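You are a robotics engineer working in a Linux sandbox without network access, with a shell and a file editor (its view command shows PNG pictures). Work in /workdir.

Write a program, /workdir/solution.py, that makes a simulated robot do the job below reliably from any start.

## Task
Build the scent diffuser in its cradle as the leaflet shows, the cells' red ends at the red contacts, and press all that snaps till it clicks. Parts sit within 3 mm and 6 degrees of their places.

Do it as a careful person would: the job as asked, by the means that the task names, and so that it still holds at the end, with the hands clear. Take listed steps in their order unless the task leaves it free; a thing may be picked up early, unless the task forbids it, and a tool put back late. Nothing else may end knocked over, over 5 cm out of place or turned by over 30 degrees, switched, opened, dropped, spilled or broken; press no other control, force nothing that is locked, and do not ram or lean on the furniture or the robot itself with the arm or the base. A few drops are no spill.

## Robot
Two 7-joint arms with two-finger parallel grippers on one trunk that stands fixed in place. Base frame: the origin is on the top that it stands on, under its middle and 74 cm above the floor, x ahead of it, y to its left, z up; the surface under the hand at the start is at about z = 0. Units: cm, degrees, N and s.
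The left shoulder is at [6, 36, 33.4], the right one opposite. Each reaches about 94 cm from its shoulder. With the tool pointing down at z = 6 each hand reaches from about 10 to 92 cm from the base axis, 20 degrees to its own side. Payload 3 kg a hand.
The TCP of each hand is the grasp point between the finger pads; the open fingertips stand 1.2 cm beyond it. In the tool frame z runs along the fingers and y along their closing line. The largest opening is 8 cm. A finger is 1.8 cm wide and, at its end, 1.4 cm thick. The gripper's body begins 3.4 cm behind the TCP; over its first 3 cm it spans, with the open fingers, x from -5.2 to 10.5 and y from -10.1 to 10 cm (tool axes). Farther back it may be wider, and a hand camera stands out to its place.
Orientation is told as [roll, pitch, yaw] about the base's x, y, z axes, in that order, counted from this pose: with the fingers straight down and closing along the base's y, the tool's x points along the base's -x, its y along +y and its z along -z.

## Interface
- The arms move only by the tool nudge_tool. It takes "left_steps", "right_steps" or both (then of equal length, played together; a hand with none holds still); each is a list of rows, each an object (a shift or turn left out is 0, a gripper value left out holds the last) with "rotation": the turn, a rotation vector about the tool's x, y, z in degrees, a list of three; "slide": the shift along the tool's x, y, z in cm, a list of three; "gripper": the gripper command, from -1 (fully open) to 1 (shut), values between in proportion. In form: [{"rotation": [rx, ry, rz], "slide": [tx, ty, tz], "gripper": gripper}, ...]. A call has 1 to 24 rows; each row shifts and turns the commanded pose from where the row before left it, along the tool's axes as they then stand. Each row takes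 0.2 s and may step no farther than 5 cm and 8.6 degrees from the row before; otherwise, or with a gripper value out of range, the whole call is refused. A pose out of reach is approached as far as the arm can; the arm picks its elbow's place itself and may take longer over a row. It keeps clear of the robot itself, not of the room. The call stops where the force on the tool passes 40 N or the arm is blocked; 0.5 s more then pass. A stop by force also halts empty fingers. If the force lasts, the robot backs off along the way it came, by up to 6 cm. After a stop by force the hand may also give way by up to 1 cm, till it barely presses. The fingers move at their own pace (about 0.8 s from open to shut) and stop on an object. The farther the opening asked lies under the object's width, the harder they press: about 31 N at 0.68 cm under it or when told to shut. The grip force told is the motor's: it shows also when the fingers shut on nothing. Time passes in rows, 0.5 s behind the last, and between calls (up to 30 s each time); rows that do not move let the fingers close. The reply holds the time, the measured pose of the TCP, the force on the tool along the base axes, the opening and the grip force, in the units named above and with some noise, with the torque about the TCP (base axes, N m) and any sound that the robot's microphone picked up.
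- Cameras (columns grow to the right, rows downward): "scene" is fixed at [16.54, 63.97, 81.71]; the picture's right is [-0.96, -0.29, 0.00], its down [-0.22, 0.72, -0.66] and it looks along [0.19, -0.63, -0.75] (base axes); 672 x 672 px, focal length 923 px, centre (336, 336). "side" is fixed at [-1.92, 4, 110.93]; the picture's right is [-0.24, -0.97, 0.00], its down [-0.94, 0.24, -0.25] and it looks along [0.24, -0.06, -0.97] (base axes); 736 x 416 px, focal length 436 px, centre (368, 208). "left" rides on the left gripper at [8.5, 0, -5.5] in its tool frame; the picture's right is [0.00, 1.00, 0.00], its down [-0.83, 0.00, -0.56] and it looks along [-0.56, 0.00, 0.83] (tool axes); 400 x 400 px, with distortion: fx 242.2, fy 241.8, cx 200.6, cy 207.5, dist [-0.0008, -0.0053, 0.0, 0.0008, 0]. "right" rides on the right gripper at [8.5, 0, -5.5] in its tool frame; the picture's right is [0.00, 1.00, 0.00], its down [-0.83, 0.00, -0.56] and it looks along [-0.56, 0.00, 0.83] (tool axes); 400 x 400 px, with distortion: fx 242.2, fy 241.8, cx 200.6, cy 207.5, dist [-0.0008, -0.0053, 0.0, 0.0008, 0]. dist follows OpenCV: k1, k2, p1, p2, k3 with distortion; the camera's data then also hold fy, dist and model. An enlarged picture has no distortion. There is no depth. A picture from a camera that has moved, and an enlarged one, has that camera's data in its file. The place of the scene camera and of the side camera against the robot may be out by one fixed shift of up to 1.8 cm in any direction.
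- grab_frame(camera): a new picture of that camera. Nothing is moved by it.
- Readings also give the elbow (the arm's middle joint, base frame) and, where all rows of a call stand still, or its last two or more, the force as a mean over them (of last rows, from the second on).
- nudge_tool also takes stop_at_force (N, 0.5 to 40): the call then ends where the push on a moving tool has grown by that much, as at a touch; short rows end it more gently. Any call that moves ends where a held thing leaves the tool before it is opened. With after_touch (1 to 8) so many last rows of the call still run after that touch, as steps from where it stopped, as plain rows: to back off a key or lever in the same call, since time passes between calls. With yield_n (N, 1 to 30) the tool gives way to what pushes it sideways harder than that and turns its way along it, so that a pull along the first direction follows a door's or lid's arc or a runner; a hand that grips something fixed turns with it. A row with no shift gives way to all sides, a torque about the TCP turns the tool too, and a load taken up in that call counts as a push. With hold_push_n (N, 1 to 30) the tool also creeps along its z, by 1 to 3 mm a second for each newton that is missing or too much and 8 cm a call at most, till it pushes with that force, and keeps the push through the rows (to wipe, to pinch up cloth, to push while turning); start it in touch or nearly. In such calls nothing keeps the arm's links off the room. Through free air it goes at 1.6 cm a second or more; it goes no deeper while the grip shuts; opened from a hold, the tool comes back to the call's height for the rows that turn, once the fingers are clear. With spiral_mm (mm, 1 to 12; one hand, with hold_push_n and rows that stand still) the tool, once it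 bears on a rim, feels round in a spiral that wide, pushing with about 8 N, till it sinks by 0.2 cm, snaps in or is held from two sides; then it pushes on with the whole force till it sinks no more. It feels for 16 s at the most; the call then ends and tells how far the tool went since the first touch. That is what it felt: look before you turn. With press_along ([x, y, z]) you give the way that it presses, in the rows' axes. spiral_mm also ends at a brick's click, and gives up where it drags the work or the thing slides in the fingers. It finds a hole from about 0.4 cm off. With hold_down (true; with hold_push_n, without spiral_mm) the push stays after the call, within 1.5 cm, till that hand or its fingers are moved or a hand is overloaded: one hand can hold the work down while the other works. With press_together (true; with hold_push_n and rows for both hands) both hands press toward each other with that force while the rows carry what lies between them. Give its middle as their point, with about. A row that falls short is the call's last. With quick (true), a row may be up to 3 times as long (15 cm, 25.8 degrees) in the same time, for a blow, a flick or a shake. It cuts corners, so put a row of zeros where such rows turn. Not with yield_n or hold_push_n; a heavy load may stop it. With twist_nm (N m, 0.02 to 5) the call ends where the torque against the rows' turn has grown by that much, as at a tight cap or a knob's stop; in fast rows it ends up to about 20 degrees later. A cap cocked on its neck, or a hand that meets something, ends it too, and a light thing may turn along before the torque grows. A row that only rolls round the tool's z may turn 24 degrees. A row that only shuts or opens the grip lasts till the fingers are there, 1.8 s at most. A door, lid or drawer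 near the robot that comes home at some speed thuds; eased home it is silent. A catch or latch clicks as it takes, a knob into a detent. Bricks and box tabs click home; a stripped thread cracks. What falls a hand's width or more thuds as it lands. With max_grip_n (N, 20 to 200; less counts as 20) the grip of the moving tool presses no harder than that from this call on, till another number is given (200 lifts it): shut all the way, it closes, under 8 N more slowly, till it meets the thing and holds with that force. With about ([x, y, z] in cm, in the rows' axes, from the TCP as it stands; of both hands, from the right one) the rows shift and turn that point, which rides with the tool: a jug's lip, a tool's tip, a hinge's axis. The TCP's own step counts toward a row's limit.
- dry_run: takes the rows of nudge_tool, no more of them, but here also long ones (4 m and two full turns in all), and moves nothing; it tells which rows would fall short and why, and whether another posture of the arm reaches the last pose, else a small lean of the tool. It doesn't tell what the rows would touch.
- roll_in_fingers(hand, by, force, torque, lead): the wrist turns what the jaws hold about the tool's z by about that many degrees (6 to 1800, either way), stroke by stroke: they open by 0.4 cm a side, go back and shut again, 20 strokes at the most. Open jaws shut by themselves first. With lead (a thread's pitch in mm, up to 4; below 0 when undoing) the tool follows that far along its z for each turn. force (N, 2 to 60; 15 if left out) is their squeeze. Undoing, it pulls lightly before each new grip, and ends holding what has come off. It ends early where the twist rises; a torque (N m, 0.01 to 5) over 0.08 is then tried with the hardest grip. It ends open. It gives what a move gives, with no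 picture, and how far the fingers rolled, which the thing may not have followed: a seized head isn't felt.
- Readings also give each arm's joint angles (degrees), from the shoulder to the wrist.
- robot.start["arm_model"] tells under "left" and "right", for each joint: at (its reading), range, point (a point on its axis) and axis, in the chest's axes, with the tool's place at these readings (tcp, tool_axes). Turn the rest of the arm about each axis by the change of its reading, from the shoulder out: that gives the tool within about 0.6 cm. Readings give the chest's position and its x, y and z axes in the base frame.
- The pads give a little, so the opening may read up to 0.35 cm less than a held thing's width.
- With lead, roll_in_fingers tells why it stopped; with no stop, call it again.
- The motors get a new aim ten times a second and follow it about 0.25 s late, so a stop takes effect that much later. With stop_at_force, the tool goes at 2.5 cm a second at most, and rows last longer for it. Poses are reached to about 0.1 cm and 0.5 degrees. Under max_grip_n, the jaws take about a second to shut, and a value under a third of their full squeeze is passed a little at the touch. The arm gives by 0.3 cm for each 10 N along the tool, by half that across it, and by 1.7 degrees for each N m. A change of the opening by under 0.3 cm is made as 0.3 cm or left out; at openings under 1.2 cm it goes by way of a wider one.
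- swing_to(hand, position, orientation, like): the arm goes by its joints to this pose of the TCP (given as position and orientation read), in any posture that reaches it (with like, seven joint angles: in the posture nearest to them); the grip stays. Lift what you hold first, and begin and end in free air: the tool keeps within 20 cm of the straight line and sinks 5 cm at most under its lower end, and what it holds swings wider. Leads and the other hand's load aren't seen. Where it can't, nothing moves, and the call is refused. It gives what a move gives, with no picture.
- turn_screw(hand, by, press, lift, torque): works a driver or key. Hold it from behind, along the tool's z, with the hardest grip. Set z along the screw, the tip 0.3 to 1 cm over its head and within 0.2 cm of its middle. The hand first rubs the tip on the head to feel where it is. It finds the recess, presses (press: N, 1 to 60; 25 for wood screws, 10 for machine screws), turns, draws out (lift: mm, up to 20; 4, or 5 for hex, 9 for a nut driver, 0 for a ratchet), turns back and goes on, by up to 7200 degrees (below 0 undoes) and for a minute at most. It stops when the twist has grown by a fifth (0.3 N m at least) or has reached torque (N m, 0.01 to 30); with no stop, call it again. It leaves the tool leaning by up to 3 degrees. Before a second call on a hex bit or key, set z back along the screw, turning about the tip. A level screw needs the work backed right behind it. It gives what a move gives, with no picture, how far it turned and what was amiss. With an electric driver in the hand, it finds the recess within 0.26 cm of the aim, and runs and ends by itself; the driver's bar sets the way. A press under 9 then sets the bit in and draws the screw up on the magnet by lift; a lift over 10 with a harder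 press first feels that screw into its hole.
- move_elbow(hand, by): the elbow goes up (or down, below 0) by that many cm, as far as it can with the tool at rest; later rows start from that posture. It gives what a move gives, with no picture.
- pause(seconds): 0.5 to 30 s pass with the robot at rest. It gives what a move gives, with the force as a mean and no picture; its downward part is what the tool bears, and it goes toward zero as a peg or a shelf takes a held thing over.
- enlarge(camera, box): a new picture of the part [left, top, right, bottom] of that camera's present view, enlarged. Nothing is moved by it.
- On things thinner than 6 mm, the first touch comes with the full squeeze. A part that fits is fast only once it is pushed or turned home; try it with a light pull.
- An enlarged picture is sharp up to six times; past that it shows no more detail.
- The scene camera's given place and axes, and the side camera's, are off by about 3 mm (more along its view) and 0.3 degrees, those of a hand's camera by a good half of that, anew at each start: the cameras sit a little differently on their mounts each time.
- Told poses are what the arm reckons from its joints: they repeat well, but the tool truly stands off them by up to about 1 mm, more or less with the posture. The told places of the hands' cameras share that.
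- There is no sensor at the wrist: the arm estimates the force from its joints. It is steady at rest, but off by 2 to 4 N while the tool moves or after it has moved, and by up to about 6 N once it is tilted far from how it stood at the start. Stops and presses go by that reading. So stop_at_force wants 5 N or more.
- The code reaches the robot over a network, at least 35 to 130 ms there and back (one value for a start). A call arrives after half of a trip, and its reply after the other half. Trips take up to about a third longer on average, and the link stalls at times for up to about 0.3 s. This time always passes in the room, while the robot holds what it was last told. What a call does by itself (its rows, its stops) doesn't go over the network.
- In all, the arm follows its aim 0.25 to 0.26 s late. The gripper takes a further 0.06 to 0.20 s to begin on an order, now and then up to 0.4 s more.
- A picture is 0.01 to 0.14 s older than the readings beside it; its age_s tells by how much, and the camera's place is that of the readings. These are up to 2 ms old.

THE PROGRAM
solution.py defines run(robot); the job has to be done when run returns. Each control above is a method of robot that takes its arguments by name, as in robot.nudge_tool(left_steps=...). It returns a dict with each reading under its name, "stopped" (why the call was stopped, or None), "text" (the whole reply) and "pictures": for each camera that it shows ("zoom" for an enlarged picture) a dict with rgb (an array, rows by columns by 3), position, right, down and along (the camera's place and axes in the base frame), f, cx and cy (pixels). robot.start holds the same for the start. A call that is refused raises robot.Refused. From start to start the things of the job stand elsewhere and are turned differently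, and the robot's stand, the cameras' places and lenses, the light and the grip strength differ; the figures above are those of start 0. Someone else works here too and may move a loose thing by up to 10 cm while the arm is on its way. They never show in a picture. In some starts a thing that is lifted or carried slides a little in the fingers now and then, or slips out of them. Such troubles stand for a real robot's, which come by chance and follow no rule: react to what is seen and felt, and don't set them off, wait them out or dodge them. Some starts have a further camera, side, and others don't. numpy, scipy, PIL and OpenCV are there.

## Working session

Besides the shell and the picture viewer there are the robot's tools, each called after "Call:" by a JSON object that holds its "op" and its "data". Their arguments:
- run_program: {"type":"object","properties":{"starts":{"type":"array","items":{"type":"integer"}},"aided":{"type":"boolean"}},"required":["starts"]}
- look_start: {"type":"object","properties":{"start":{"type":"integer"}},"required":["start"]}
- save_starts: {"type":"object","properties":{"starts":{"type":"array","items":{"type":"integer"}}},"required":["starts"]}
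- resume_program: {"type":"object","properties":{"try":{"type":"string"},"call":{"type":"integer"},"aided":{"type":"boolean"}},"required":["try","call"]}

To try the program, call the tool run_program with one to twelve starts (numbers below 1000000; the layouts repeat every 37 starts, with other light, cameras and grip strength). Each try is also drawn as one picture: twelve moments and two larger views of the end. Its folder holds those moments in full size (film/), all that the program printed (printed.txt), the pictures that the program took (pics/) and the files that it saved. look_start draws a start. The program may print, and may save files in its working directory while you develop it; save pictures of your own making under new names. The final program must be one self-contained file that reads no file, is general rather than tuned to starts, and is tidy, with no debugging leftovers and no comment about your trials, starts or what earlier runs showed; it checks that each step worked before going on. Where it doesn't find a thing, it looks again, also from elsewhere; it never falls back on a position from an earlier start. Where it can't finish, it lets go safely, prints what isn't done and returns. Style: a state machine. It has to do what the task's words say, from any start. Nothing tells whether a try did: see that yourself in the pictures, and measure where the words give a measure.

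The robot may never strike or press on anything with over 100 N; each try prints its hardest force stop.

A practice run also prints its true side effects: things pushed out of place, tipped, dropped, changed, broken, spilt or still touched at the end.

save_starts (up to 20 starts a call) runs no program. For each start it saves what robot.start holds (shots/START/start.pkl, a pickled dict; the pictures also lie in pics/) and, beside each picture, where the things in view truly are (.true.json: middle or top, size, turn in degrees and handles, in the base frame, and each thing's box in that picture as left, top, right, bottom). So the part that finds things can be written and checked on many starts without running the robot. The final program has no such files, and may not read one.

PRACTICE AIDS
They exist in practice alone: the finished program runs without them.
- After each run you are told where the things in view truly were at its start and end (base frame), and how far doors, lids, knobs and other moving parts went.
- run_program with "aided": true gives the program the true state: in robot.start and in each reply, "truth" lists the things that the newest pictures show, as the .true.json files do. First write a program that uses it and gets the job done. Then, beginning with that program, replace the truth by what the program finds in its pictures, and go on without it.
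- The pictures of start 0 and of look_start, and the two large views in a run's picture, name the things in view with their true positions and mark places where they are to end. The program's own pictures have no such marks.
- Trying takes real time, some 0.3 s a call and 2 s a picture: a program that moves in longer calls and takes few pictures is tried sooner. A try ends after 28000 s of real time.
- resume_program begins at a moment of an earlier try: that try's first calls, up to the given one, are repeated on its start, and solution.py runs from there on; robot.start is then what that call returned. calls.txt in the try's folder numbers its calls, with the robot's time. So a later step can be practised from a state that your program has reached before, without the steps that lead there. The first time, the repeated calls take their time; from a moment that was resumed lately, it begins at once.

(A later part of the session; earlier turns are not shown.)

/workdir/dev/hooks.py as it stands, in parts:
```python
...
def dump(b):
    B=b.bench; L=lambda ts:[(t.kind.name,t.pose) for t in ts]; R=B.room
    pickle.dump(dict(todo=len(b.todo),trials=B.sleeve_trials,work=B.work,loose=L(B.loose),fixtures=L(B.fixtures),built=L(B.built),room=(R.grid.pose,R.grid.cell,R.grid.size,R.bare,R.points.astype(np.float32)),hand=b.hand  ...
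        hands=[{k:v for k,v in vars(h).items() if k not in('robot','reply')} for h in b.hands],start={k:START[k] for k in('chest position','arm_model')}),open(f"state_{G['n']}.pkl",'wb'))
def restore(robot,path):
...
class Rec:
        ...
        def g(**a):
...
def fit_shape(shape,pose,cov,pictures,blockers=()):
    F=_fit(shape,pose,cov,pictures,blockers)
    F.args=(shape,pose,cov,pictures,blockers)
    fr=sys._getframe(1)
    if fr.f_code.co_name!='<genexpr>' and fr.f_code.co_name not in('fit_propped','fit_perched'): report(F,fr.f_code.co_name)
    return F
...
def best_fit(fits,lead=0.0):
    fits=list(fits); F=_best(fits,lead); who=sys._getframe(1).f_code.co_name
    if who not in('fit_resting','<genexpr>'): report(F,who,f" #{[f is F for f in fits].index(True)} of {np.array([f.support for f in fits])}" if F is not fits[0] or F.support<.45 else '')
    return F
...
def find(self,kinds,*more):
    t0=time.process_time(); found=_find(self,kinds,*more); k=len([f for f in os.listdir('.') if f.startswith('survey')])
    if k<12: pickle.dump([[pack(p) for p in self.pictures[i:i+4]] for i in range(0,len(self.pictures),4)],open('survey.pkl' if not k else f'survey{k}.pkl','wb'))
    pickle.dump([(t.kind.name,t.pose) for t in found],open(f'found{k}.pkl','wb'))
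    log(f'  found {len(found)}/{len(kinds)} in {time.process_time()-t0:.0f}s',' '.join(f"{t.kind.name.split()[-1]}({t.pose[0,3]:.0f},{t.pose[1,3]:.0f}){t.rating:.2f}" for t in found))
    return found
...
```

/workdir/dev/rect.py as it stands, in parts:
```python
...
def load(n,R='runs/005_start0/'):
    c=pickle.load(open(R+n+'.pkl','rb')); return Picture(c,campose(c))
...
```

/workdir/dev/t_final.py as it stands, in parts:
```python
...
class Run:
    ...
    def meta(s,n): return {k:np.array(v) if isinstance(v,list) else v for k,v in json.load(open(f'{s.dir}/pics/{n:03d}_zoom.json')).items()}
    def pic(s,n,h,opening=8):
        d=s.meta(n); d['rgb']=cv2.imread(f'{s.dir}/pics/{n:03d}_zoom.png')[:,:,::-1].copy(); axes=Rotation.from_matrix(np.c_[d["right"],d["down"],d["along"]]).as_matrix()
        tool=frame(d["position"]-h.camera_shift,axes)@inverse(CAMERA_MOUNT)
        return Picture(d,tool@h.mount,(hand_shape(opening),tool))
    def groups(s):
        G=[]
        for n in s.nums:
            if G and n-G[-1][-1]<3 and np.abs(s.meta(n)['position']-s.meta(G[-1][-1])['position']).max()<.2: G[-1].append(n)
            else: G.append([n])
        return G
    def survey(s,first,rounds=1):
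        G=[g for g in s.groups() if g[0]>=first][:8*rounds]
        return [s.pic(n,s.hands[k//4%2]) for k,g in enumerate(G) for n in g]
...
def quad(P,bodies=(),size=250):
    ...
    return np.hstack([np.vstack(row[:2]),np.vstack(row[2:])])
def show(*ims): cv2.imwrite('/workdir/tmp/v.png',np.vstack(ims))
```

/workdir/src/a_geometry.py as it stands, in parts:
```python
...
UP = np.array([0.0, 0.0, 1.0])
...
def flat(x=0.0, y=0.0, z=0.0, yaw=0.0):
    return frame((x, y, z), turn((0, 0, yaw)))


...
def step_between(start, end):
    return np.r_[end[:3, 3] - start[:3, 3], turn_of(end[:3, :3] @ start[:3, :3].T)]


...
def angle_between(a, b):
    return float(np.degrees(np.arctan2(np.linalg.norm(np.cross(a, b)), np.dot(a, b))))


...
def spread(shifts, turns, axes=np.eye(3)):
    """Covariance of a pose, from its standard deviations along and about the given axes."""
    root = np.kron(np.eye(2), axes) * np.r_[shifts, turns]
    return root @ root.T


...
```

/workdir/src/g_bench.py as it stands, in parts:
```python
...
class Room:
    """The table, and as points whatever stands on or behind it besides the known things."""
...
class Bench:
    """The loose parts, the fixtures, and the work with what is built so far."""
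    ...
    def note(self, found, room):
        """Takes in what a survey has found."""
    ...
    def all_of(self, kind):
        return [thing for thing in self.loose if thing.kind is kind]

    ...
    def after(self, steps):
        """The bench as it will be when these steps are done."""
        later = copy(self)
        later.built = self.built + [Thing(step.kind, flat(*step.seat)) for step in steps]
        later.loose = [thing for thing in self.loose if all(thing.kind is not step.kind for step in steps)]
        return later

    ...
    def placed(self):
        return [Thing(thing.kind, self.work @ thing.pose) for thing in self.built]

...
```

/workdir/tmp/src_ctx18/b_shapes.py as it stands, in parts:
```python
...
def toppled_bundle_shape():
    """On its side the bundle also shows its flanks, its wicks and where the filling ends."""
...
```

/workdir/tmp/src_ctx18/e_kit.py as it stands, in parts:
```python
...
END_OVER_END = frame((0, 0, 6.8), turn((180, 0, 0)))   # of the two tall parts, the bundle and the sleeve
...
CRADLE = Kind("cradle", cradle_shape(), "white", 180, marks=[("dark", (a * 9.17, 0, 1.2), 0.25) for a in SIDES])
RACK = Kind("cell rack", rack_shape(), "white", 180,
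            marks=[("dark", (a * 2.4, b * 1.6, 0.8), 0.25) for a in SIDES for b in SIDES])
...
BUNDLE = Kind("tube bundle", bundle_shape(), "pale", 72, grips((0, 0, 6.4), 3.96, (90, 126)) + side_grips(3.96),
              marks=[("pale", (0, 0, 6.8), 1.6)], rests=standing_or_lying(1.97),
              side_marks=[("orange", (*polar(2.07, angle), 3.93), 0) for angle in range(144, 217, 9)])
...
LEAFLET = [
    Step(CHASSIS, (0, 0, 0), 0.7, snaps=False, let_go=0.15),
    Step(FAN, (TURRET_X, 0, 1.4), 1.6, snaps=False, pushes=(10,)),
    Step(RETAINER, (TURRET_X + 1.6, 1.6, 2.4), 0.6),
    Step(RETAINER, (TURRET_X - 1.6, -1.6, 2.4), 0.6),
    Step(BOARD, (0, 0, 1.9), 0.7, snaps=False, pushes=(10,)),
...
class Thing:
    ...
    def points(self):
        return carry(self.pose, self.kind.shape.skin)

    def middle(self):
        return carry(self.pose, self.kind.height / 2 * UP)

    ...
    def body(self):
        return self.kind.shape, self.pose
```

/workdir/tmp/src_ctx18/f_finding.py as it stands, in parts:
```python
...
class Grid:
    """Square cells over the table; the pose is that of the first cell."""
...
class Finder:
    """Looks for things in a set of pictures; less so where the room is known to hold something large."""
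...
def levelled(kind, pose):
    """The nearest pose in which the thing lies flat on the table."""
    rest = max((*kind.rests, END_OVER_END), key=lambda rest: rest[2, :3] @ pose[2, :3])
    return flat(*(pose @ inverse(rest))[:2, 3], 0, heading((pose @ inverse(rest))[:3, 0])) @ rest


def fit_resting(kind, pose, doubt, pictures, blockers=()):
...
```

View /workdir/runs/096_start10030/film.png

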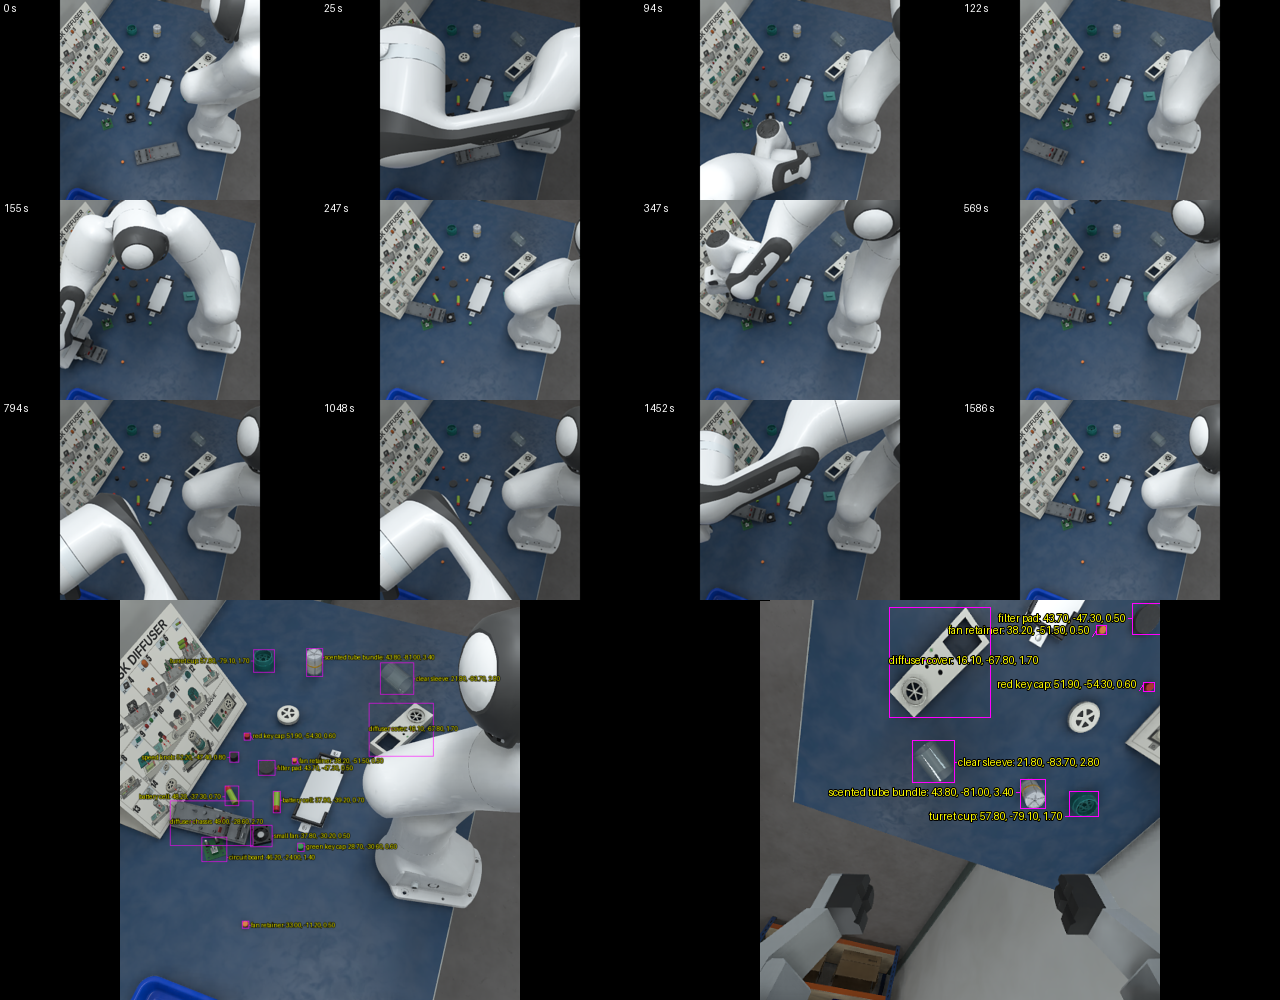

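```bash
cd /workdir/dev; cat > t_10021.py <<'E'
from t_final import *
R=Run('096_start10021'); G={g[0]:g for g in R.groups()}
grid=Grid(flat(-10,-105),(95,195),.25); kinds=[s.kind for s in LEAFLET]; b=Bench()
first=[k for k in G if len(G[k])==4 and R.meta(k)['position'][2]>45][0]
F=Finder(R.survey(first),grid); found=F.find(kinds+[CRADLE,RACK]); b.note(found,Room(F,found,R.hands)); b.work=flat(29.5,9,.6,-90)
b=b.after(LEAFLET[:-3]); b.loose=[t for t in b.loose if t.kind is not BUNDLE]; kinds=kinds[-3:]
F=Finder(R.survey(982),grid,b.first_room); known=b.placed()+b.fixtures; found=F.find(kinds,known,b.loose,[]); b.note(found,Room(F,known+found,R.hands))
print([(t.kind.name[-7:],t.pose[:3,3].round(1).tolist(),t.pose[:3,2].round(2).tolist(),round(t.rating,2)) for t in found])
th=b.all_of(BUNDLE)[0]; h=R.hands[1]; rows=[]
for k in (1028,1043,1060,1075):
    P=[R.pic(n,h) for n in G[k]]; bl=[P[0].hand]+[o.body() for o in b.placed()+b.loose if o is not th]
    pose=levelled(BUNDLE,th.pose)
    for d in (.25,.7):
        print(k,d,[round(fit_shape(toppled_bundle_shape(),pose@end@flat(z=a),spread((d,d,.06),(.15,.15,15*d)),P,bl).support,2) for end in (np.eye(4),END_OVER_END) for a in (0,-.8,.8,-1.6,1.6)])
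    fit=best_fit((fit_resting(BUNDLE,th.pose,d,P,bl) for d in (.25,.7)),lead=.05)
    th.pose=min(fit.pose@BUNDLE.twins,key=lambda p:angle_between(p[:3,0],-UP))
    print(k,round(fit.support,2),th.middle(),th.pose[:3,2])
    rows.append(quad(P,[(toppled_bundle_shape(),fit.pose)],300))
cv2.imwrite('/workdir/tmp/v.png',np.hstack(rows[:2]))
L=lambda ts:[(t.kind.name,t.pose) for t in ts]; Q=b.room;S=pickle.load(open('/workdir/shots/10021/start.pkl','rb'))
pickle.dump(dict(todo=3,trials=[],work=b.work,loose=L(b.loose),fixtures=L(b.fixtures),built=L(b.built),room=(Q.grid.pose,Q.grid.cell,Q.grid.size,Q.bare,Q.points.astype(np.float32)),hand=None,
  hands=[{k:v for k,v in vars(h).items() if k not in('robot','reply')} for h in R.hands],start={k:S[k] for k in('chest position','arm_model')}),open('/workdir/tmp/state_10021.pkl','wb'))
E
time python t_10021.py; grep -n "def toppled_bundle_shape" -B28 -A16 ../src/b_shapes.py; grep -n "END_OVER_END\b" ../src/e_kit.py; cat hooks.py
```

```text
[('ent cap', [37.3, -5.6, 0.0], [0.0, 0.0, 1.0], 0.48), (' sleeve', [42.9, -29.8, 2.8], [-0.63, 0.78, 0.0], 0.37), (' bundle', [27.7, -29.8, 2.0], [-0.58, -0.81, 0.0], 0.33)]
1028 0.25 [0.34, 0.29, 0.35, 0.29, 0.27, 0.29, 0.34, 0.25, 0.31, 0.37]
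1028 0.7 [0.35, 0.29, 0.36, 0.3, 0.27, 0.28, 0.34, 0.37, 0.34, 0.37]
1028 0.37 [ 26.66 -31.04   1.96] [ 0.57  0.82 -0.  ]
1043 0.25 [0.24, 0.22, 0.22, 0.26, 0.13, 0.17, 0.19, 0.22, 0.18, 0.42]
1043 0.7 [0.24, 0.23, 0.23, 0.26, 0.13, 0.21, 0.18, 0.23, 0.18, 0.44]
1043 0.42 [ 25.65 -32.52   1.89] [-0.57 -0.82  0.  ]
1060 0.25 [0.36, 0.31, 0.36, 0.29, 0.28, 0.29, 0.35, 0.28, 0.31, 0.39]
1060 0.7 [0.36, 0.28, 0.36, 0.28, 0.28, 0.28, 0.34, 0.39, 0.34, 0.38]
1060 0.39 [ 26.65 -31.05   1.96] [ 0.57  0.82 -0.  ]
1075 0.25 [0.23, 0.22, 0.21, 0.27, 0.13, 0.17, 0.17, 0.2, 0.19, 0.37]
1075 0.7 [0.24, 0.22, 0.23, 0.29, 0.13, 0.19, 0.19, 0.22, 0.19, 0.37]
1075 0.37 [ 25.67 -32.53   2.03] [-0.57 -0.82  0.  ]
117-    shape, stretch, half = filter_shape(), (bulge, (opening + 0.16) / 3.94, 1), opening / 2
118-    shape.points, shape.tangents = shape.points * stretch, unit(shape.tangents * stretch)
119-    shape.cones, shape.flanks = [(0, 0, half, 0, half, 0.9), (0, 0, half, 0.9, 0, 0.9)], []
120-    return shape
121-
122-
123-def cup_shape():
124-    profile = [(0, 0), (2.75, 0), (2.75, 1.89), (2.45, 1.89), (2.45, 3.15), (2.355, 3.29), (2.25, 3.29),
125-               (2.146, 3.13), (2.146, 1.7), (0, 1.7)]
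126-    shape = Shape(0.15).lathe(profile, rims=range(1, 8))
127-    for k in range(5):
128-        shape.arc(0.645, 1.89, polar(1.13, 72 * k)).arc(0.34, 1.89, polar(1.13, 72 * k))
129-    return shape
130-
131-
132-def bundle_shape():
133-    shape = Shape(0.1).arc(2.07, 3.78).arc(2.07, 4.09)
134-    shape.cones += [(0, 0, 1.8, 0.6, 1.8, 5.87), (0, 0, 1.95, 5.87, 1.95, 6.8), (0, 0, 1.95, 6.8, 0, 6.8)]
135-    for b in SIDES:
136-        fivefold(shape, [(0.309, b * 0.167), (1.597, b * 1.104)], 6.8)
137-        fivefold(shape, [(0.41, b * 0.135), (1.52, b * 0.943)], 6.8)
138-        fivefold(shape, [(1.859, 0), (1.824, b * 0.45), (1.71, b * 0.85)], 6.8)
139-        fivefold(shape, [(1.9, 0), (1.86, b * 0.45), (1.75, b * 0.85)], 0.86)
140-        for z in (5.87, 6.8):
141-            fivefold(shape, [(1.966, 0), (1.922, b * 0.5), (1.806, b * 0.95)], z)
142-    return shape
143-
144-
145:def toppled_bundle_shape():
146-    """On its side the bundle also shows its flanks, its wicks and where the filling ends."""
147-    shape = bundle_shape()
148-    shape.flanks += [(0, 0, 2.0, 0.86, 2.0, 5.87), (0, 0, 2.05, 5.87, 2.05, 6.8)]
149-    for k in range(5):
150-        shape.post(0.115, (0.16, 0.7), polar(1.13, 72 * k)).arc(1.83, 1.25, start=72 * k - 28, end=72 * k + 28)
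151-    return shape
152-
153-
154-class Clear(Shape):
155-    def hides(self, points, eye, swell=0.0):
156-        return np.zeros(len(points), bool)
157-
158-
159-def sleeve_shape():
160-    return Clear(0.15).lathe([(2.762, 0), (2.762, 6.8)]).arc(2.56, 0).arc(2.56, 6.8)
161-
8:END_OVER_END = frame((0, 0, 6.8), turn((180, 0, 0)))   # of the two tall parts, the bundle and the sleeve
31:            for end in (np.eye(4), END_OVER_END) for height, lean in [(5.6, -44), (5.6, -36), (3.4, -90), (3.4, -70)]]
# development instrumentation, appended to the sources
import time,pickle,sys,os
np.set_printoptions(precision=2,suppress=True,linewidth=220)
LOG=open('log.txt','w',buffering=1); G={'n':0,'shot':0,'t':0,'quiet':0}
def log(*a): print(*a,file=LOG)
def draw(pic,bodies,blockers):
    im=np.clip(pic.rgb[:,:,::-1]*1.3,0,255).astype(np.uint8).copy()
    for sh,po in bodies:
        u=pic.project(visible_edges(sh,po,pic.eye,blockers)[0])[0]
        for q in u[pic.shows(u)]: cv2.circle(im,(int(q[0]*16),int(q[1]*16)),12,(0,255,255),-1,cv2.LINE_AA,4)
    return im
def pack(p): return dict(rgb=cv2.imencode('.png',p.rgb)[1],f=p.f,cx=p.centre[0]+.5,cy=p.centre[1]+.5,pose=p.pose,tool=p.hand[1],side='',opening=2*abs(p.hand[0].boxes[0][:,1]).min())
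TN={'diffuser chassis':'chassis','small fan':'fan','battery cell':'cell','diffuser cover':'cover','scented tube bundle':'tube bundle'}
SEEN={}
def tr(t): return f"{np.array(t['centre'])} y{t.get('yaw')} t{t.get('tilt')}"
def watch(r,call):
    b=G.get('b'); T=r.get('truth')
    if not T or not b: return
    h=b.hand; names={}
    for t in T: names.setdefault(TN.get(t['name'],t['name']),[]).append(t)
    G['truth']=names; mine=None
    if h and h.side+'_position' in r: h.read(r)
    if h and b.todo and b.held is not None and b.step.kind.name in names:
        mine=min(names[b.step.kind.name],key=lambda t:np.linalg.norm(t['centre']-h.pose[:3,3]))
        loc=carry(inverse(h.pose),mine['centre'])
        if call=='nudge_tool':
            if G.get('loc') is not None and np.linalg.norm(loc-G['loc'])>.24: log(f"     ~ slid #{G['n']} t{G['t']:.1f} (held {G['t']-G['t0']:.1f}s) {G['state']} {G['loc']} -> {loc} {tr(mine)} w{h.opening} tcp{h.pose[:3,3]}"); G['loc']=loc
            if G.get('loc') is None: G['loc']=loc; G['t0']=G['t']
    elif b.held is None: G['loc']=None
    for n,ts in names.items():
        if n in('stock box','wedge cap','parts tray') or n not in [s.kind.name for s in LEAFLET]+['diffuser cradle','cradle','cell rack','leaflet']: continue
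        old=SEEN.setdefault(n,[])
        for t in ts:
            if 'centre' not in t: continue
            c=np.array(t['centre']); full=len(old)>=(2 if n in('cell','fan retainer') else 1)
            d=[np.linalg.norm(c-o['centre']) for o in old]
            if not full and min(d,default=9)>1: old.append(t); continue
            k=int(np.argmin(d))
            if t is mine: k=int(np.argmin([np.linalg.norm(h.pose[:3,3]-o['centre'])-99*o.get('mine',0) for o in old])); old[k]=dict(t,mine=1)
            elif old[k].get('mine'): old[k]=t
            elif d[k]>.45: log(f"     ~ moved #{G['n']} {G['state']} {n} {tr(old[k])} -> {tr(t)}"); old[k]=t
def told(b,name,at):
    ts=G.get('truth',{}).get(name)
    if not ts: return ''
    t=min(ts,key=lambda t:np.linalg.norm(t['centre']-at))
    return f"{carry(inverse(b.bench.work),t['centre'])} y{wrapped(t['yaw']-heading(b.bench.work[:3,0])):.0f} t{t['tilt']}"
def dump(b):
    B=b.bench; L=lambda ts:[(t.kind.name,t.pose) for t in ts]; R=B.room
    pickle.dump(dict(todo=len(b.todo),trials=B.sleeve_trials,work=B.work,loose=L(B.loose),fixtures=L(B.fixtures),built=L(B.built),room=(R.grid.pose,R.grid.cell,R.grid.size,R.bare,R.points.astype(np.float32)),hand=b.hand and b.hand.side,
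        hands=[{k:v for k,v in vars(h).items() if k not in('robot','reply')} for h in b.hands],start={k:START[k] for k in('chest position','arm_model')}),open(f"state_{G['n']}.pkl",'wb'))
def restore(robot,path):
    D=min((pickle.load(open('/workdir/'+p.replace('/workdir/',''),'rb')) for p in path.split(',')),key=lambda D:sum(np.linalg.norm(h['pose'][:3,3]-robot.start[h['side']+'_position']) for h in D['hands'])); K={k.name:k for k in globals().values() if isinstance(k,Kind)}; L=lambda ts:[Thing(K[n],p) for n,p in ts]
    r=Rec(robot); r.start=dict(robot.pause(seconds=.5),**D['start'],pictures={h['side']:h['lens'] for h in D['hands']}); START.update(D['start']); b=Builder(r); B=b.bench
    for h,d in zip(b.hands,D['hands']): vars(h).update(d); h.read(r.start); b.hand=h if h.side==D['hand'] else b.hand
    b.todo=b.todo[17-D['todo']:]; B.work,B.loose,B.fixtures,B.built=D['work'],L(D['loose']),L(D['fixtures']),L(D['built'])
    B.sleeve_trials=D.get('trials',[]); R=B.room=Room.__new__(Room); R.grid=Grid.__new__(Grid); R.grid.pose,R.grid.cell,R.grid.size,R.bare,R.points=D['room']; R.open=R.bare; B.first_room=R
    return b
START={}
_read=Hand.read
def read(self,reply): self.reply=reply; return _read(self,reply)
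Hand.read=read
class Rec:
    def __init__(s,robot): s._r=robot; s.start=robot.start; s.Refused=robot.Refused
    def __getattr__(s,k):
        f=getattr(s._r,k)
        def g(**a):
            G['n']+=1; r=f(**a); G['t']=r.get('time_s',G['t'])
            extra={k:v for k,v in r.items() if not(k.startswith(('left_','right_','chest','left ','right ')) or k in('text','pictures','truth','time_s','stopped','stops so far','hardest press of base, trunk or arm so far','taken','elbow','head pan, tilt') or 'times; it has' in k or k.startswith('stopped in'))}
            if k=='dry_run':
                if 'fall short' in r['text']: log('     dry',len(list(a.values())[0]),r['text'].split('short: ')[1].split('; no clear')[0][:120])
            elif r['stopped'] or extra or 'hold_push_n' in a:
                b=G.get('b'); h=b and b.hand; ex=''
                if h and k=='nudge_tool':
                    h.read(r); ex=f"F{np.array(r[h.side+'_wrist_force'])} w{h.opening}"
                    if b.seat is not None and b.held is not None and G['state']=='insert': ex+=f" off{(h.pose@b.held)[:3,3]-b.seat[:3,3]}"
                    elif G['state']=='press': ex+=f" z{h.pose[2,3]-b.seat[2,3]:.2f}"
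                st=(r['stopped'] or '').split(';')[0].replace('the force on the tool changed by as much as was asked','touch').replace('stopped in ','')
                log('     #',G['n'],'push %g'%a['hold_push_n'] if 'hold_push_n' in a else '',st[:120],str(extra)[:200] if extra else '',ex)
            if G.get('trace') and G['b'].hand and k in('nudge_tool','move_elbow','swing_to'): s_=G['b'].hand.side; log('       >',G['n'],k[:5],sys._getframe(3).f_code.co_name,np.array(r[s_+'_position']),np.array(r[s_+'_orientation']).round().astype(int),np.array(r[s_+'_joint angles']).round().astype(int))
            watch(r,k)
            return r
        return g
_fit=fit_shape
def fit_shape(shape,pose,cov,pictures,blockers=()):
    F=_fit(shape,pose,cov,pictures,blockers)
    F.args=(shape,pose,cov,pictures,blockers)
    fr=sys._getframe(1)
    if fr.f_code.co_name!='<genexpr>' and fr.f_code.co_name not in('fit_propped','fit_perched'): report(F,fr.f_code.co_name)
    return F
_best=best_fit
def best_fit(fits,lead=0.0):
    fits=list(fits); F=_best(fits,lead); who=sys._getframe(1).f_code.co_name
    if who not in('fit_resting','<genexpr>'): report(F,who,f" #{[f is F for f in fits].index(True)} of {np.array([f.support for f in fits])}" if F is not fits[0] or F.support<.45 else '')
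    return F
def report(F,who,more=''):
    shape,pose,cov,pictures,blockers=F.args
    if G['state'] not in('survey','search'):
        G['shot']+=1; b=G['b']; tag=f"{G['shot']:03d}_{b.step.kind.name.split()[-1] if b.todo else 'end'}_{G['state']}_{who.split('_')[-1].strip('<>')}"
        d=step_between(pose,F.pose)
        if 'held' in who: d=(d.reshape(2,3)@b.hand.pose[:3,:3]).ravel()
        log(f"    {tag} s{F.support:.2f} n{F.count} p{len(pictures)} d{d}{more}")
        if pictures:
            ims=[draw(p,[(shape,F.pose)],blockers) for p in pictures]; c=min(3,len(ims)); ims+=[0*ims[0]]*(-len(ims)%c)
            cv2.imwrite(f'f{tag}.jpg',np.vstack([np.hstack(ims[i:i+c]) for i in range(0,len(ims),c)]))
            pickle.dump((pose,cov,F.pose,F.support,[pack(p) for p in pictures],[(getattr(sh,'name',None),po) for sh,po in blockers],[(t.kind.name,t.pose) for t in b.bench.built]),open(f'f{tag}.pkl','wb'))
_which=whichever_way_up
def whichever_way_up(kind,fit,*a):
    F=_which(kind,fit,*a); ts=G.get('truth',{}).get(kind.name,[]); t=ts and min(ts,key=lambda x:np.linalg.norm(x['centre']-F.pose[:3,3]))
    if F is not fit or F.pose[2,2]<.9 or (t and t['tilt']>20): log(f"    WAY {kind.name.split()[-1]} was {fit.evidence():.0f} t{angle_between(fit.pose[:3,2],UP):.0f} now {F.evidence():.0f} t{angle_between(F.pose[:3,2],UP):.0f} y{wrapped(heading(F.pose[:3,2])+90):.0f} at {carry(F.pose,kind.height/2*UP)}",t and tr(t))
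    if F is not fit: report(F,'way')
    return F
_perched=fit_perched
def fit_perched(kind,poses,pictures,blockers):
    t0=time.process_time(); F=_perched(kind,poses,pictures,blockers); b=G['b']; report(F,'perched',f' of {len(poses)} in {time.process_time()-t0:.0f}s')
    mid=carry(F.pose,(0,0,kind.height/2)); ts=SEEN.get(kind.name,[]); now=G.get('truth',{}).get(kind.name)
    log(f"  PERCH {kind.name.split()[-1]} s{F.support:.2f} at {mid} y{heading(F.pose[:3,0]):.0f} t{angle_between(F.pose[:3,2],UP):.0f} true",[tr(t) for t in now or ts],'' if now else 'unseen')
    pickle.dump(dict(kind=kind.name,poses=poses,pics=[pack(p) for p in pictures],others=[(t.kind.name,t.pose) for t in b.bench.placed()+b.bench.fixtures+b.bench.loose if t.kind is not kind or t not in b.bench.loose],truth=now or ts,seat=b.seat,lost=G.get('lost')),open(f"perch_{G['n']}.pkl",'wb'))
    return F
_perches=perches
def perches(lost,things): G['lost']=lost.pose; return _perches(lost,things)
_find=Finder.find
def find(self,kinds,*more):
    t0=time.process_time(); found=_find(self,kinds,*more); k=len([f for f in os.listdir('.') if f.startswith('survey')])
    if k<12: pickle.dump([[pack(p) for p in self.pictures[i:i+4]] for i in range(0,len(self.pictures),4)],open('survey.pkl' if not k else f'survey{k}.pkl','wb'))
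    pickle.dump([(t.kind.name,t.pose) for t in found],open(f'found{k}.pkl','wb'))
    log(f'  found {len(found)}/{len(kinds)} in {time.process_time()-t0:.0f}s',' '.join(f"{t.kind.name.split()[-1]}({t.pose[0,3]:.0f},{t.pose[1,3]:.0f}){t.rating:.2f}" for t in found))
    return found
Finder.find=find
def run(robot):
    START.update(robot.start); b=G['b']=restore(robot,RESUME) if RESUME else Builder(Rec(robot)); state=b.plan if RESUME else b.prepare; t0=time.time(); last=None
    if 'patch' in globals(): state=patch(b) or state
    while state:
        G['state']=state.__name__
        if b.todo and b.todo[0] is not last: last=b.todo[0]; log(f'== step {17-len(b.todo)} {last.kind.name} call {G["n"]} t {G["t"]:.0f} real {time.time()-t0:.0f}')
        try:
            name=state.__name__; kn=b.step.kind.name
            if name=='plan': dump(b)
            state=state()
            if name in('check','set_down'): log('    TRUE',kn,told(b,kn,b.hand.pose[:3,3]),'clicked' if b.hand.clicked else '')
            if name=='plan' and state==b.approach: p=b.pickup; T=p.tool(); log(f'  plan {b.step.kind.name.split()[-1]} {p.hand.side} cost {p.cost:.1f} at {T[:3,3]} yaw {tool_yaw(T):.0f} lean {angle_between(T[:3,2],-UP):.0f} final {p.grip.final}{" EARLY"*bool(b.early)} call {G["n"]}')
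            if name=='try_on': log('    TRIAL',np.round(b.bench.sleeve_trials,3).tolist(),told(b,'clear sleeve',b.hand.pose[:3,3]))
            if name=='carry': d=b.destination; log(f'  carry cost {d.cost:.1f}','seat' if d.seat else f'stage {d.pose[:3,3]}',b.hand.reply[b.hand.side+'_joint angles'])
        except Exception as m:
            if not isinstance(m,(Mishap,robot.Refused)): import traceback; log('  !! CRASH',traceback.format_exc())
            log(f'  !! {G["state"]}: {m} call {G["n"]} t {G["t"]:.0f}',b.hand and (b.hand.pose[:3,3],b.hand.opening,b.hand.reply[b.hand.side+'_joint angles'])); 
            state=b.after(m)
    log(f'END todo {len(b.todo)} call {G["n"]} t {G["t"]:.0f} real {time.time()-t0:.0f}')
    import resource; log('cpu',time.process_time(),'MB',resource.getrusage(0).ru_maxrss//1024)
real	1m19.987s
user	1m59.404s
sys	0m0.418s
```

View /workdir/tmp/v.png

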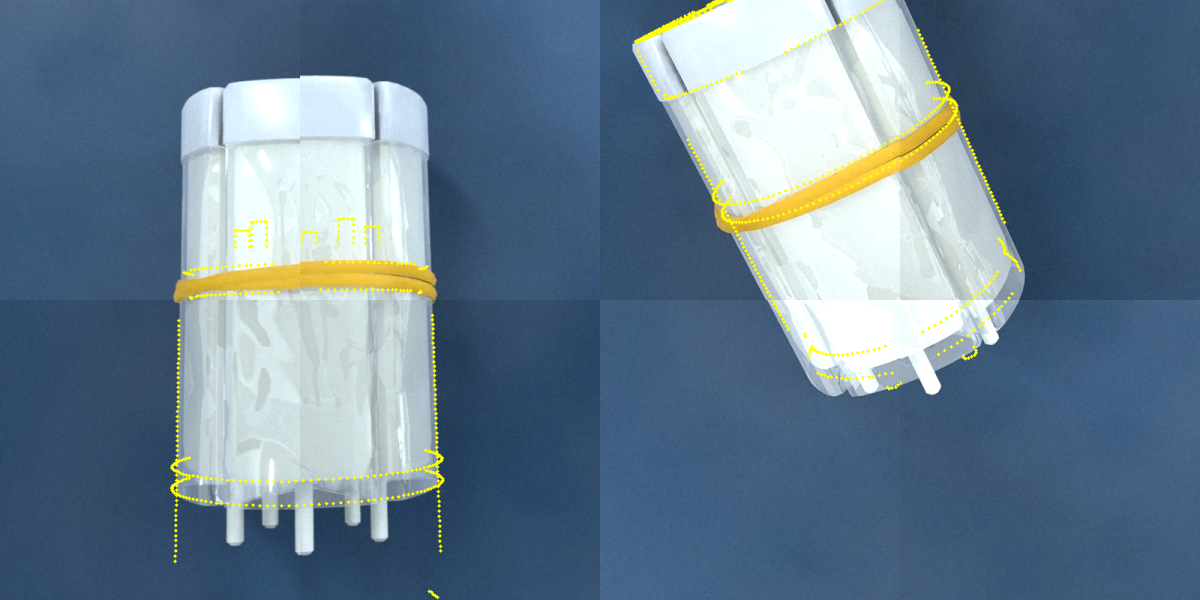

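```bash
cd /workdir/dev; sed -n 1,135p ../src/e_kit.py; grep -n "def spread" -A8 ../src/*.py; grep -n "def best_fit" -A10 ../src/c_fitting.py
cat > t_10021c.py <<'E'
from t_final import *
R=Run('096_start10021'); G={g[0]:g for g in R.groups()}; h=R.hands[1]; rows=[]
pose=[p for n,p in pickle.load(open('/workdir/tmp/state_10021.pkl','rb'))['loose'] if 'bundle' in n][0]
for k in (1028,1043):
    P=[R.pic(n,h) for n in G[k]]; bl=[P[0].hand]; d=.25; fits=[]
    for end in (np.eye(4),END_OVER_END):
        F=[fit_shape(toppled_bundle_shape(),pose@end@flat(yaw=a),spread((d,d,.06),(.15,.15,15*d)),P,bl) for a in range(-36,36,6)]
        print(k,[round(f.support,2) for f in F]); fits+=F
    fit=best_fit(fits); print(step_between(pose,fit.pose))
    rows.append(quad(P,[(toppled_bundle_shape(),fit.pose)],300))
cv2.imwrite('/workdir/tmp/v.png',np.hstack(rows[:2]))
E
time python t_10021c.py
```

```text
# ----------------------------------------------------------------------------
# What is known of each kind of thing, and the leaflet's steps
# ----------------------------------------------------------------------------

ALONG, ACROSS, FIFTHS = (0, 180), (90, 270), (0, 18, 36, 54)   # yaws of the tool
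LEANS = (0, -27, -22, -16, -8, 8, 15, 22, 30, 38, 46, 54)
END_OVER_END = frame((0, 0, 6.8), turn((180, 0, 0)))   # of the two tall parts, the bundle and the sleeve


@dataclass(eq=False)
class Grip:
    pose: np.ndarray  # of the tool, in the part's frame
    width: float
    final: bool       # whether the part can be put in its seat this way


def grips(point, width, yaws=(0,), slides=(0,), seating=range(-16, 31), deeper=0.0):
    """Ways to take a part at the point. Slid along x or at a lean unfit for seating, they only move it about."""
    found = []
    for yaw, lean, slide in itertools.product(yaws, LEANS, slides):
        final, (cosine, sine) = lean in seating and slide == 0, polar(1.0, lean)
        lift = FINGERTIP * (cosine - 1) + FINGER_WIDTH / 2 * abs(sine) - (0 if final else deeper)
        found.append(Grip(frame(np.add(point, (slide, 0, lift)), tool_axes(yaw, lean)), width, final))
    return found


def side_grips(width):
    """Ways to take a tall part from its side: near an end to stand it up or lay it down, in the middle to move it."""
    return [Grip(end @ frame((0, 0, height), tool_axes(0, lean)), width, False)
            for end in (np.eye(4), END_OVER_END) for height, lean in [(5.6, -44), (5.6, -36), (3.4, -90), (3.4, -70)]]


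def standing_or_lying(radius):
    return np.eye(4), frame((-3.4, 0, radius), LYING)


def lies(pose):
    """Whether a part in this pose is on its side."""
    return bool(abs(pose[2, 2]) < 0.7)


@dataclass(eq=False)
class Kind:
    name: str
    shape: Shape
    colour: str
    period: float = 0                         # the turn about z that leaves it the same; 0 where it is round
    grips: list = field(default_factory=list)
    marks: tuple = ()                         # patches that tell it apart: colour, middle, radius
    side_marks: tuple = ()                    # the same when it lies on its side
    rests: tuple = (np.eye(4),)               # the ways in which it may lie on the table
    squashed: float = 0                       # the width of a soft part in the grip
    grip_force: float = 200
    tumbles: bool = False                     # it is so short that a fall may leave it in any of its rests

    @cached_property
    def height(self):
        return self.shape.skin[:, 2].max()

    @cached_property
    def twins(self):
        """The moves that leave the part as it was."""
        return np.array([flat(yaw=yaw) for yaw in np.arange(0, 360, self.period or 15)])


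def small_kind(name, shape, colour, width, grip_height):
    """A short round part. Fallen over, it is taken toward the fingertips' corner that ends lowest as it is righted."""
    height = shape.skin[:, 2].max()
    on_side, on_head = frame((-height / 2, 0, width / 2), LYING), frame((0, 0, height), turn((0, 180, 0)))
    fallen = [Grip(inverse(rest) @ flat(*np.clip(-3 * grip.pose[:2, 2], -0.45, 0.45)) @ grip.pose, span, False)
              for rest, span, yaws in [(on_side, width, ALONG), (on_side, height, ACROSS), (on_head, width, ALONG)]
              for grip in grips((0, 0, grip_height - 0.1), span, yaws)]
    off_centre = [grip for grip in grips((0, 0, grip_height), width, slides=(-0.5, 0.5)) if grip.pose[2, 2] < -0.95]
    return Kind(name, shape, colour, 0, grips((0, 0, grip_height), width) + off_centre + fallen,
                rests=(np.eye(4), on_side, on_head), tumbles=True)


CRADLE = Kind("cradle", cradle_shape(), "white", 180, marks=[("dark", (a * 9.17, 0, 1.2), 0.25) for a in SIDES])
RACK = Kind("cell rack", rack_shape(), "white", 180,
            marks=[("dark", (a * 2.4, b * 1.6, 0.8), 0.25) for a in SIDES for b in SIDES])
CHASSIS = Kind("chassis", chassis_shape(), "grey", 360, grips((-0.5, 0, 1.47), 5.8, ALONG, (0, -4.5, 5.5), deeper=0.12),
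               marks=[("red", (-2.92, b * 1.1, 2.0), 0.4) for b in SIDES])
FAN = Kind("fan", fan_shape(), "dark", 90, grips((0, 0, 1.4), 4.0), marks=[("white", (0, 0, 1.0), 0.45)])
RETAINER = small_kind("fan retainer", button_shape(0.6, 0.9, 0.17), "orange", 1.2, 1.4)
BOARD = Kind("circuit board", board_shape(), "green", 360,
             grips((0, 0.45, 1.55), 1.36, ACROSS) + grips((0, -0.128, 1.5), 3.22, ALONG, seating=()),
             marks=[("pale", (0, 0.8, 1.16), 0.55)] + [("neutral", (a * 1.1, -1.3, 0.9), 0.35) for a in SIDES])
CELL = Kind("cell", cell_shape(), "lime", 360,
            grips((0, 0, 1.65), 1.42, ALONG, (*np.arange(-4, 5) / 2, -0.25, 0.25))
            + grips((0, 0, 1.5), 5.0, ACROSS, seating=()),
            marks=[("red", (1.8, 0, 1.1), 0.4)])
COVER = Kind("cover", cover_shape(), "white", 360, grips((0, 0, 2.4), 5.8, ALONG, (0, -5, 5)),
             marks=[("not white", (-5.6, 0, 2.9), 1.7)])
HATCH = Kind("battery hatch", hatch_shape(), "teal", 180,
             grips((0, 0, 2.03), 1.19) + grips((0, 0, 2.03), 2.7, (90,)), marks=[("teal", (0, 0, 1.6), 1.2)])
RED_CAP = small_kind("red key cap", button_shape(0.7, 1.1, 0.225), "red", 1.4, 1.4)
GREEN_CAP = small_kind("green key cap", button_shape(0.7, 1.1, 0.225), "green", 1.4, 1.4)
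KNOB = small_kind("speed knob", knob_shape(), "dark", 1.85, 1.5)
FILTER = Kind("filter pad", filter_shape(), "dark", 0, grips((0, 0, 1.7), 4.0, seating=range(-8, 9), deeper=0.35),
              marks=[("dark", (0, 0, 0.9), 0.6)], squashed=2.8, grip_force=20)
CUP = Kind("turret cup", cup_shape(), "teal", 72, grips((0, 0, 1.7), 5.5, FIFTHS))
BUNDLE = Kind("tube bundle", bundle_shape(), "pale", 72, grips((0, 0, 6.4), 3.96, (90, 126)) + side_grips(3.96),
              marks=[("pale", (0, 0, 6.8), 1.6)], rests=standing_or_lying(1.97),
              side_marks=[("orange", (*polar(2.07, angle), 3.93), 0) for angle in range(144, 217, 9)])
SLEEVE = Kind("clear sleeve", sleeve_shape(), "hazy", 0, grips((0, 0, 6.0), 5.52) + side_grips(5.52),
              rests=standing_or_lying(2.762), grip_force=20)
VENT_CAP = Kind("vent cap", vent_cap_shape(), "white", 72, grips((0, 0, 2.0), 5.53, FIFTHS))


@dataclass(eq=False)
class Step:
    kind: Kind
    seat: tuple           # in the chassis' frame
    depth: float          # how far the part goes in
    snaps: bool = True
    pushes: tuple = (8, 15, 21, 24, 28)   # the forces that are tried while the fingers hold it
    proud: float = 0.3    # how far above the seat it may rest before it is pushed home
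    straddle: float = 0   # the opening at which the fingertips bear on the part
    let_go: float = 0     # how far above the seat it is let go, where the fingers have no room to take it home


LEAFLET = [
    Step(CHASSIS, (0, 0, 0), 0.7, snaps=False, let_go=0.15),
    Step(FAN, (TURRET_X, 0, 1.4), 1.6, snaps=False, pushes=(10,)),
    Step(RETAINER, (TURRET_X + 1.6, 1.6, 2.4), 0.6),
    Step(RETAINER, (TURRET_X - 1.6, -1.6, 2.4), 0.6),
    Step(BOARD, (0, 0, 1.9), 0.7, snaps=False, pushes=(10,)),
    Step(CELL, (-5.6, 1.1, 1.5), 1.4, proud=0.7),
    Step(CELL, (-5.6, -1.1, 1.5), 1.4, let_go=1.05),
    Step(COVER, (0, 0, 0.8), 3.9, straddle=3.6),
    Step(HATCH, (-5.6, 0, 3.3), 0.5),
    Step(RED_CAP, (1.1, -1.3, 3.9), 0.8),
    Step(GREEN_CAP, (-1.1, -1.3, 3.9), 0.8),
    Step(KNOB, (0, 0.8, 3.9), 0.9),
../src/a_geometry.py:91:def spread(shifts, turns, axes=np.eye(3)):
../src/a_geometry.py-92-    """Covariance of a pose, from its standard deviations along and about the given axes."""
../src/a_geometry.py-93-    root = np.kron(np.eye(2), axes) * np.r_[shifts, turns]
../src/a_geometry.py-94-    return root @ root.T
../src/a_geometry.py-95-
../src/a_geometry.py-96-
../src/a_geometry.py-97-# ----------------------------------------------------------------------------
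../src/a_geometry.py-98-# Shapes: the edges that a thing shows, and the solids that hide edges
../src/a_geometry.py-99-# ----------------------------------------------------------------------------
171:def best_fit(fits, lead=0.0):
172-    """The best supported of the fits; a later one has to be better by the lead."""
173-    return reduce(lambda best, fit: fit if fit.support > best.support + lead else best, fits)
174-
175-
1028 [0.4, 0.38, 0.36, 0.36, 0.35, 0.36, 0.34, 0.34, 0.37, 0.37, 0.37, 0.36]
1028 [0.3, 0.31, 0.29, 0.27, 0.28, 0.29, 0.28, 0.29, 0.3, 0.27, 0.27, 0.27]
[ 0.    0.03 -0.06 20.77 29.42 -0.47]
1043 [0.46, 0.46, 0.46, 0.45, 0.44, 0.44, 0.44, 0.45, 0.46, 0.45, 0.41, 0.45]
1043 [0.29, 0.29, 0.29, 0.3, 0.28, 0.3, 0.31, 0.3, 0.29, 0.28, 0.28, 0.28]
[-0.03  0.01  0.13 20.54 29.57  0.05]
real	0m4.495s
user	0m8.381s
sys	0m0.167s
```

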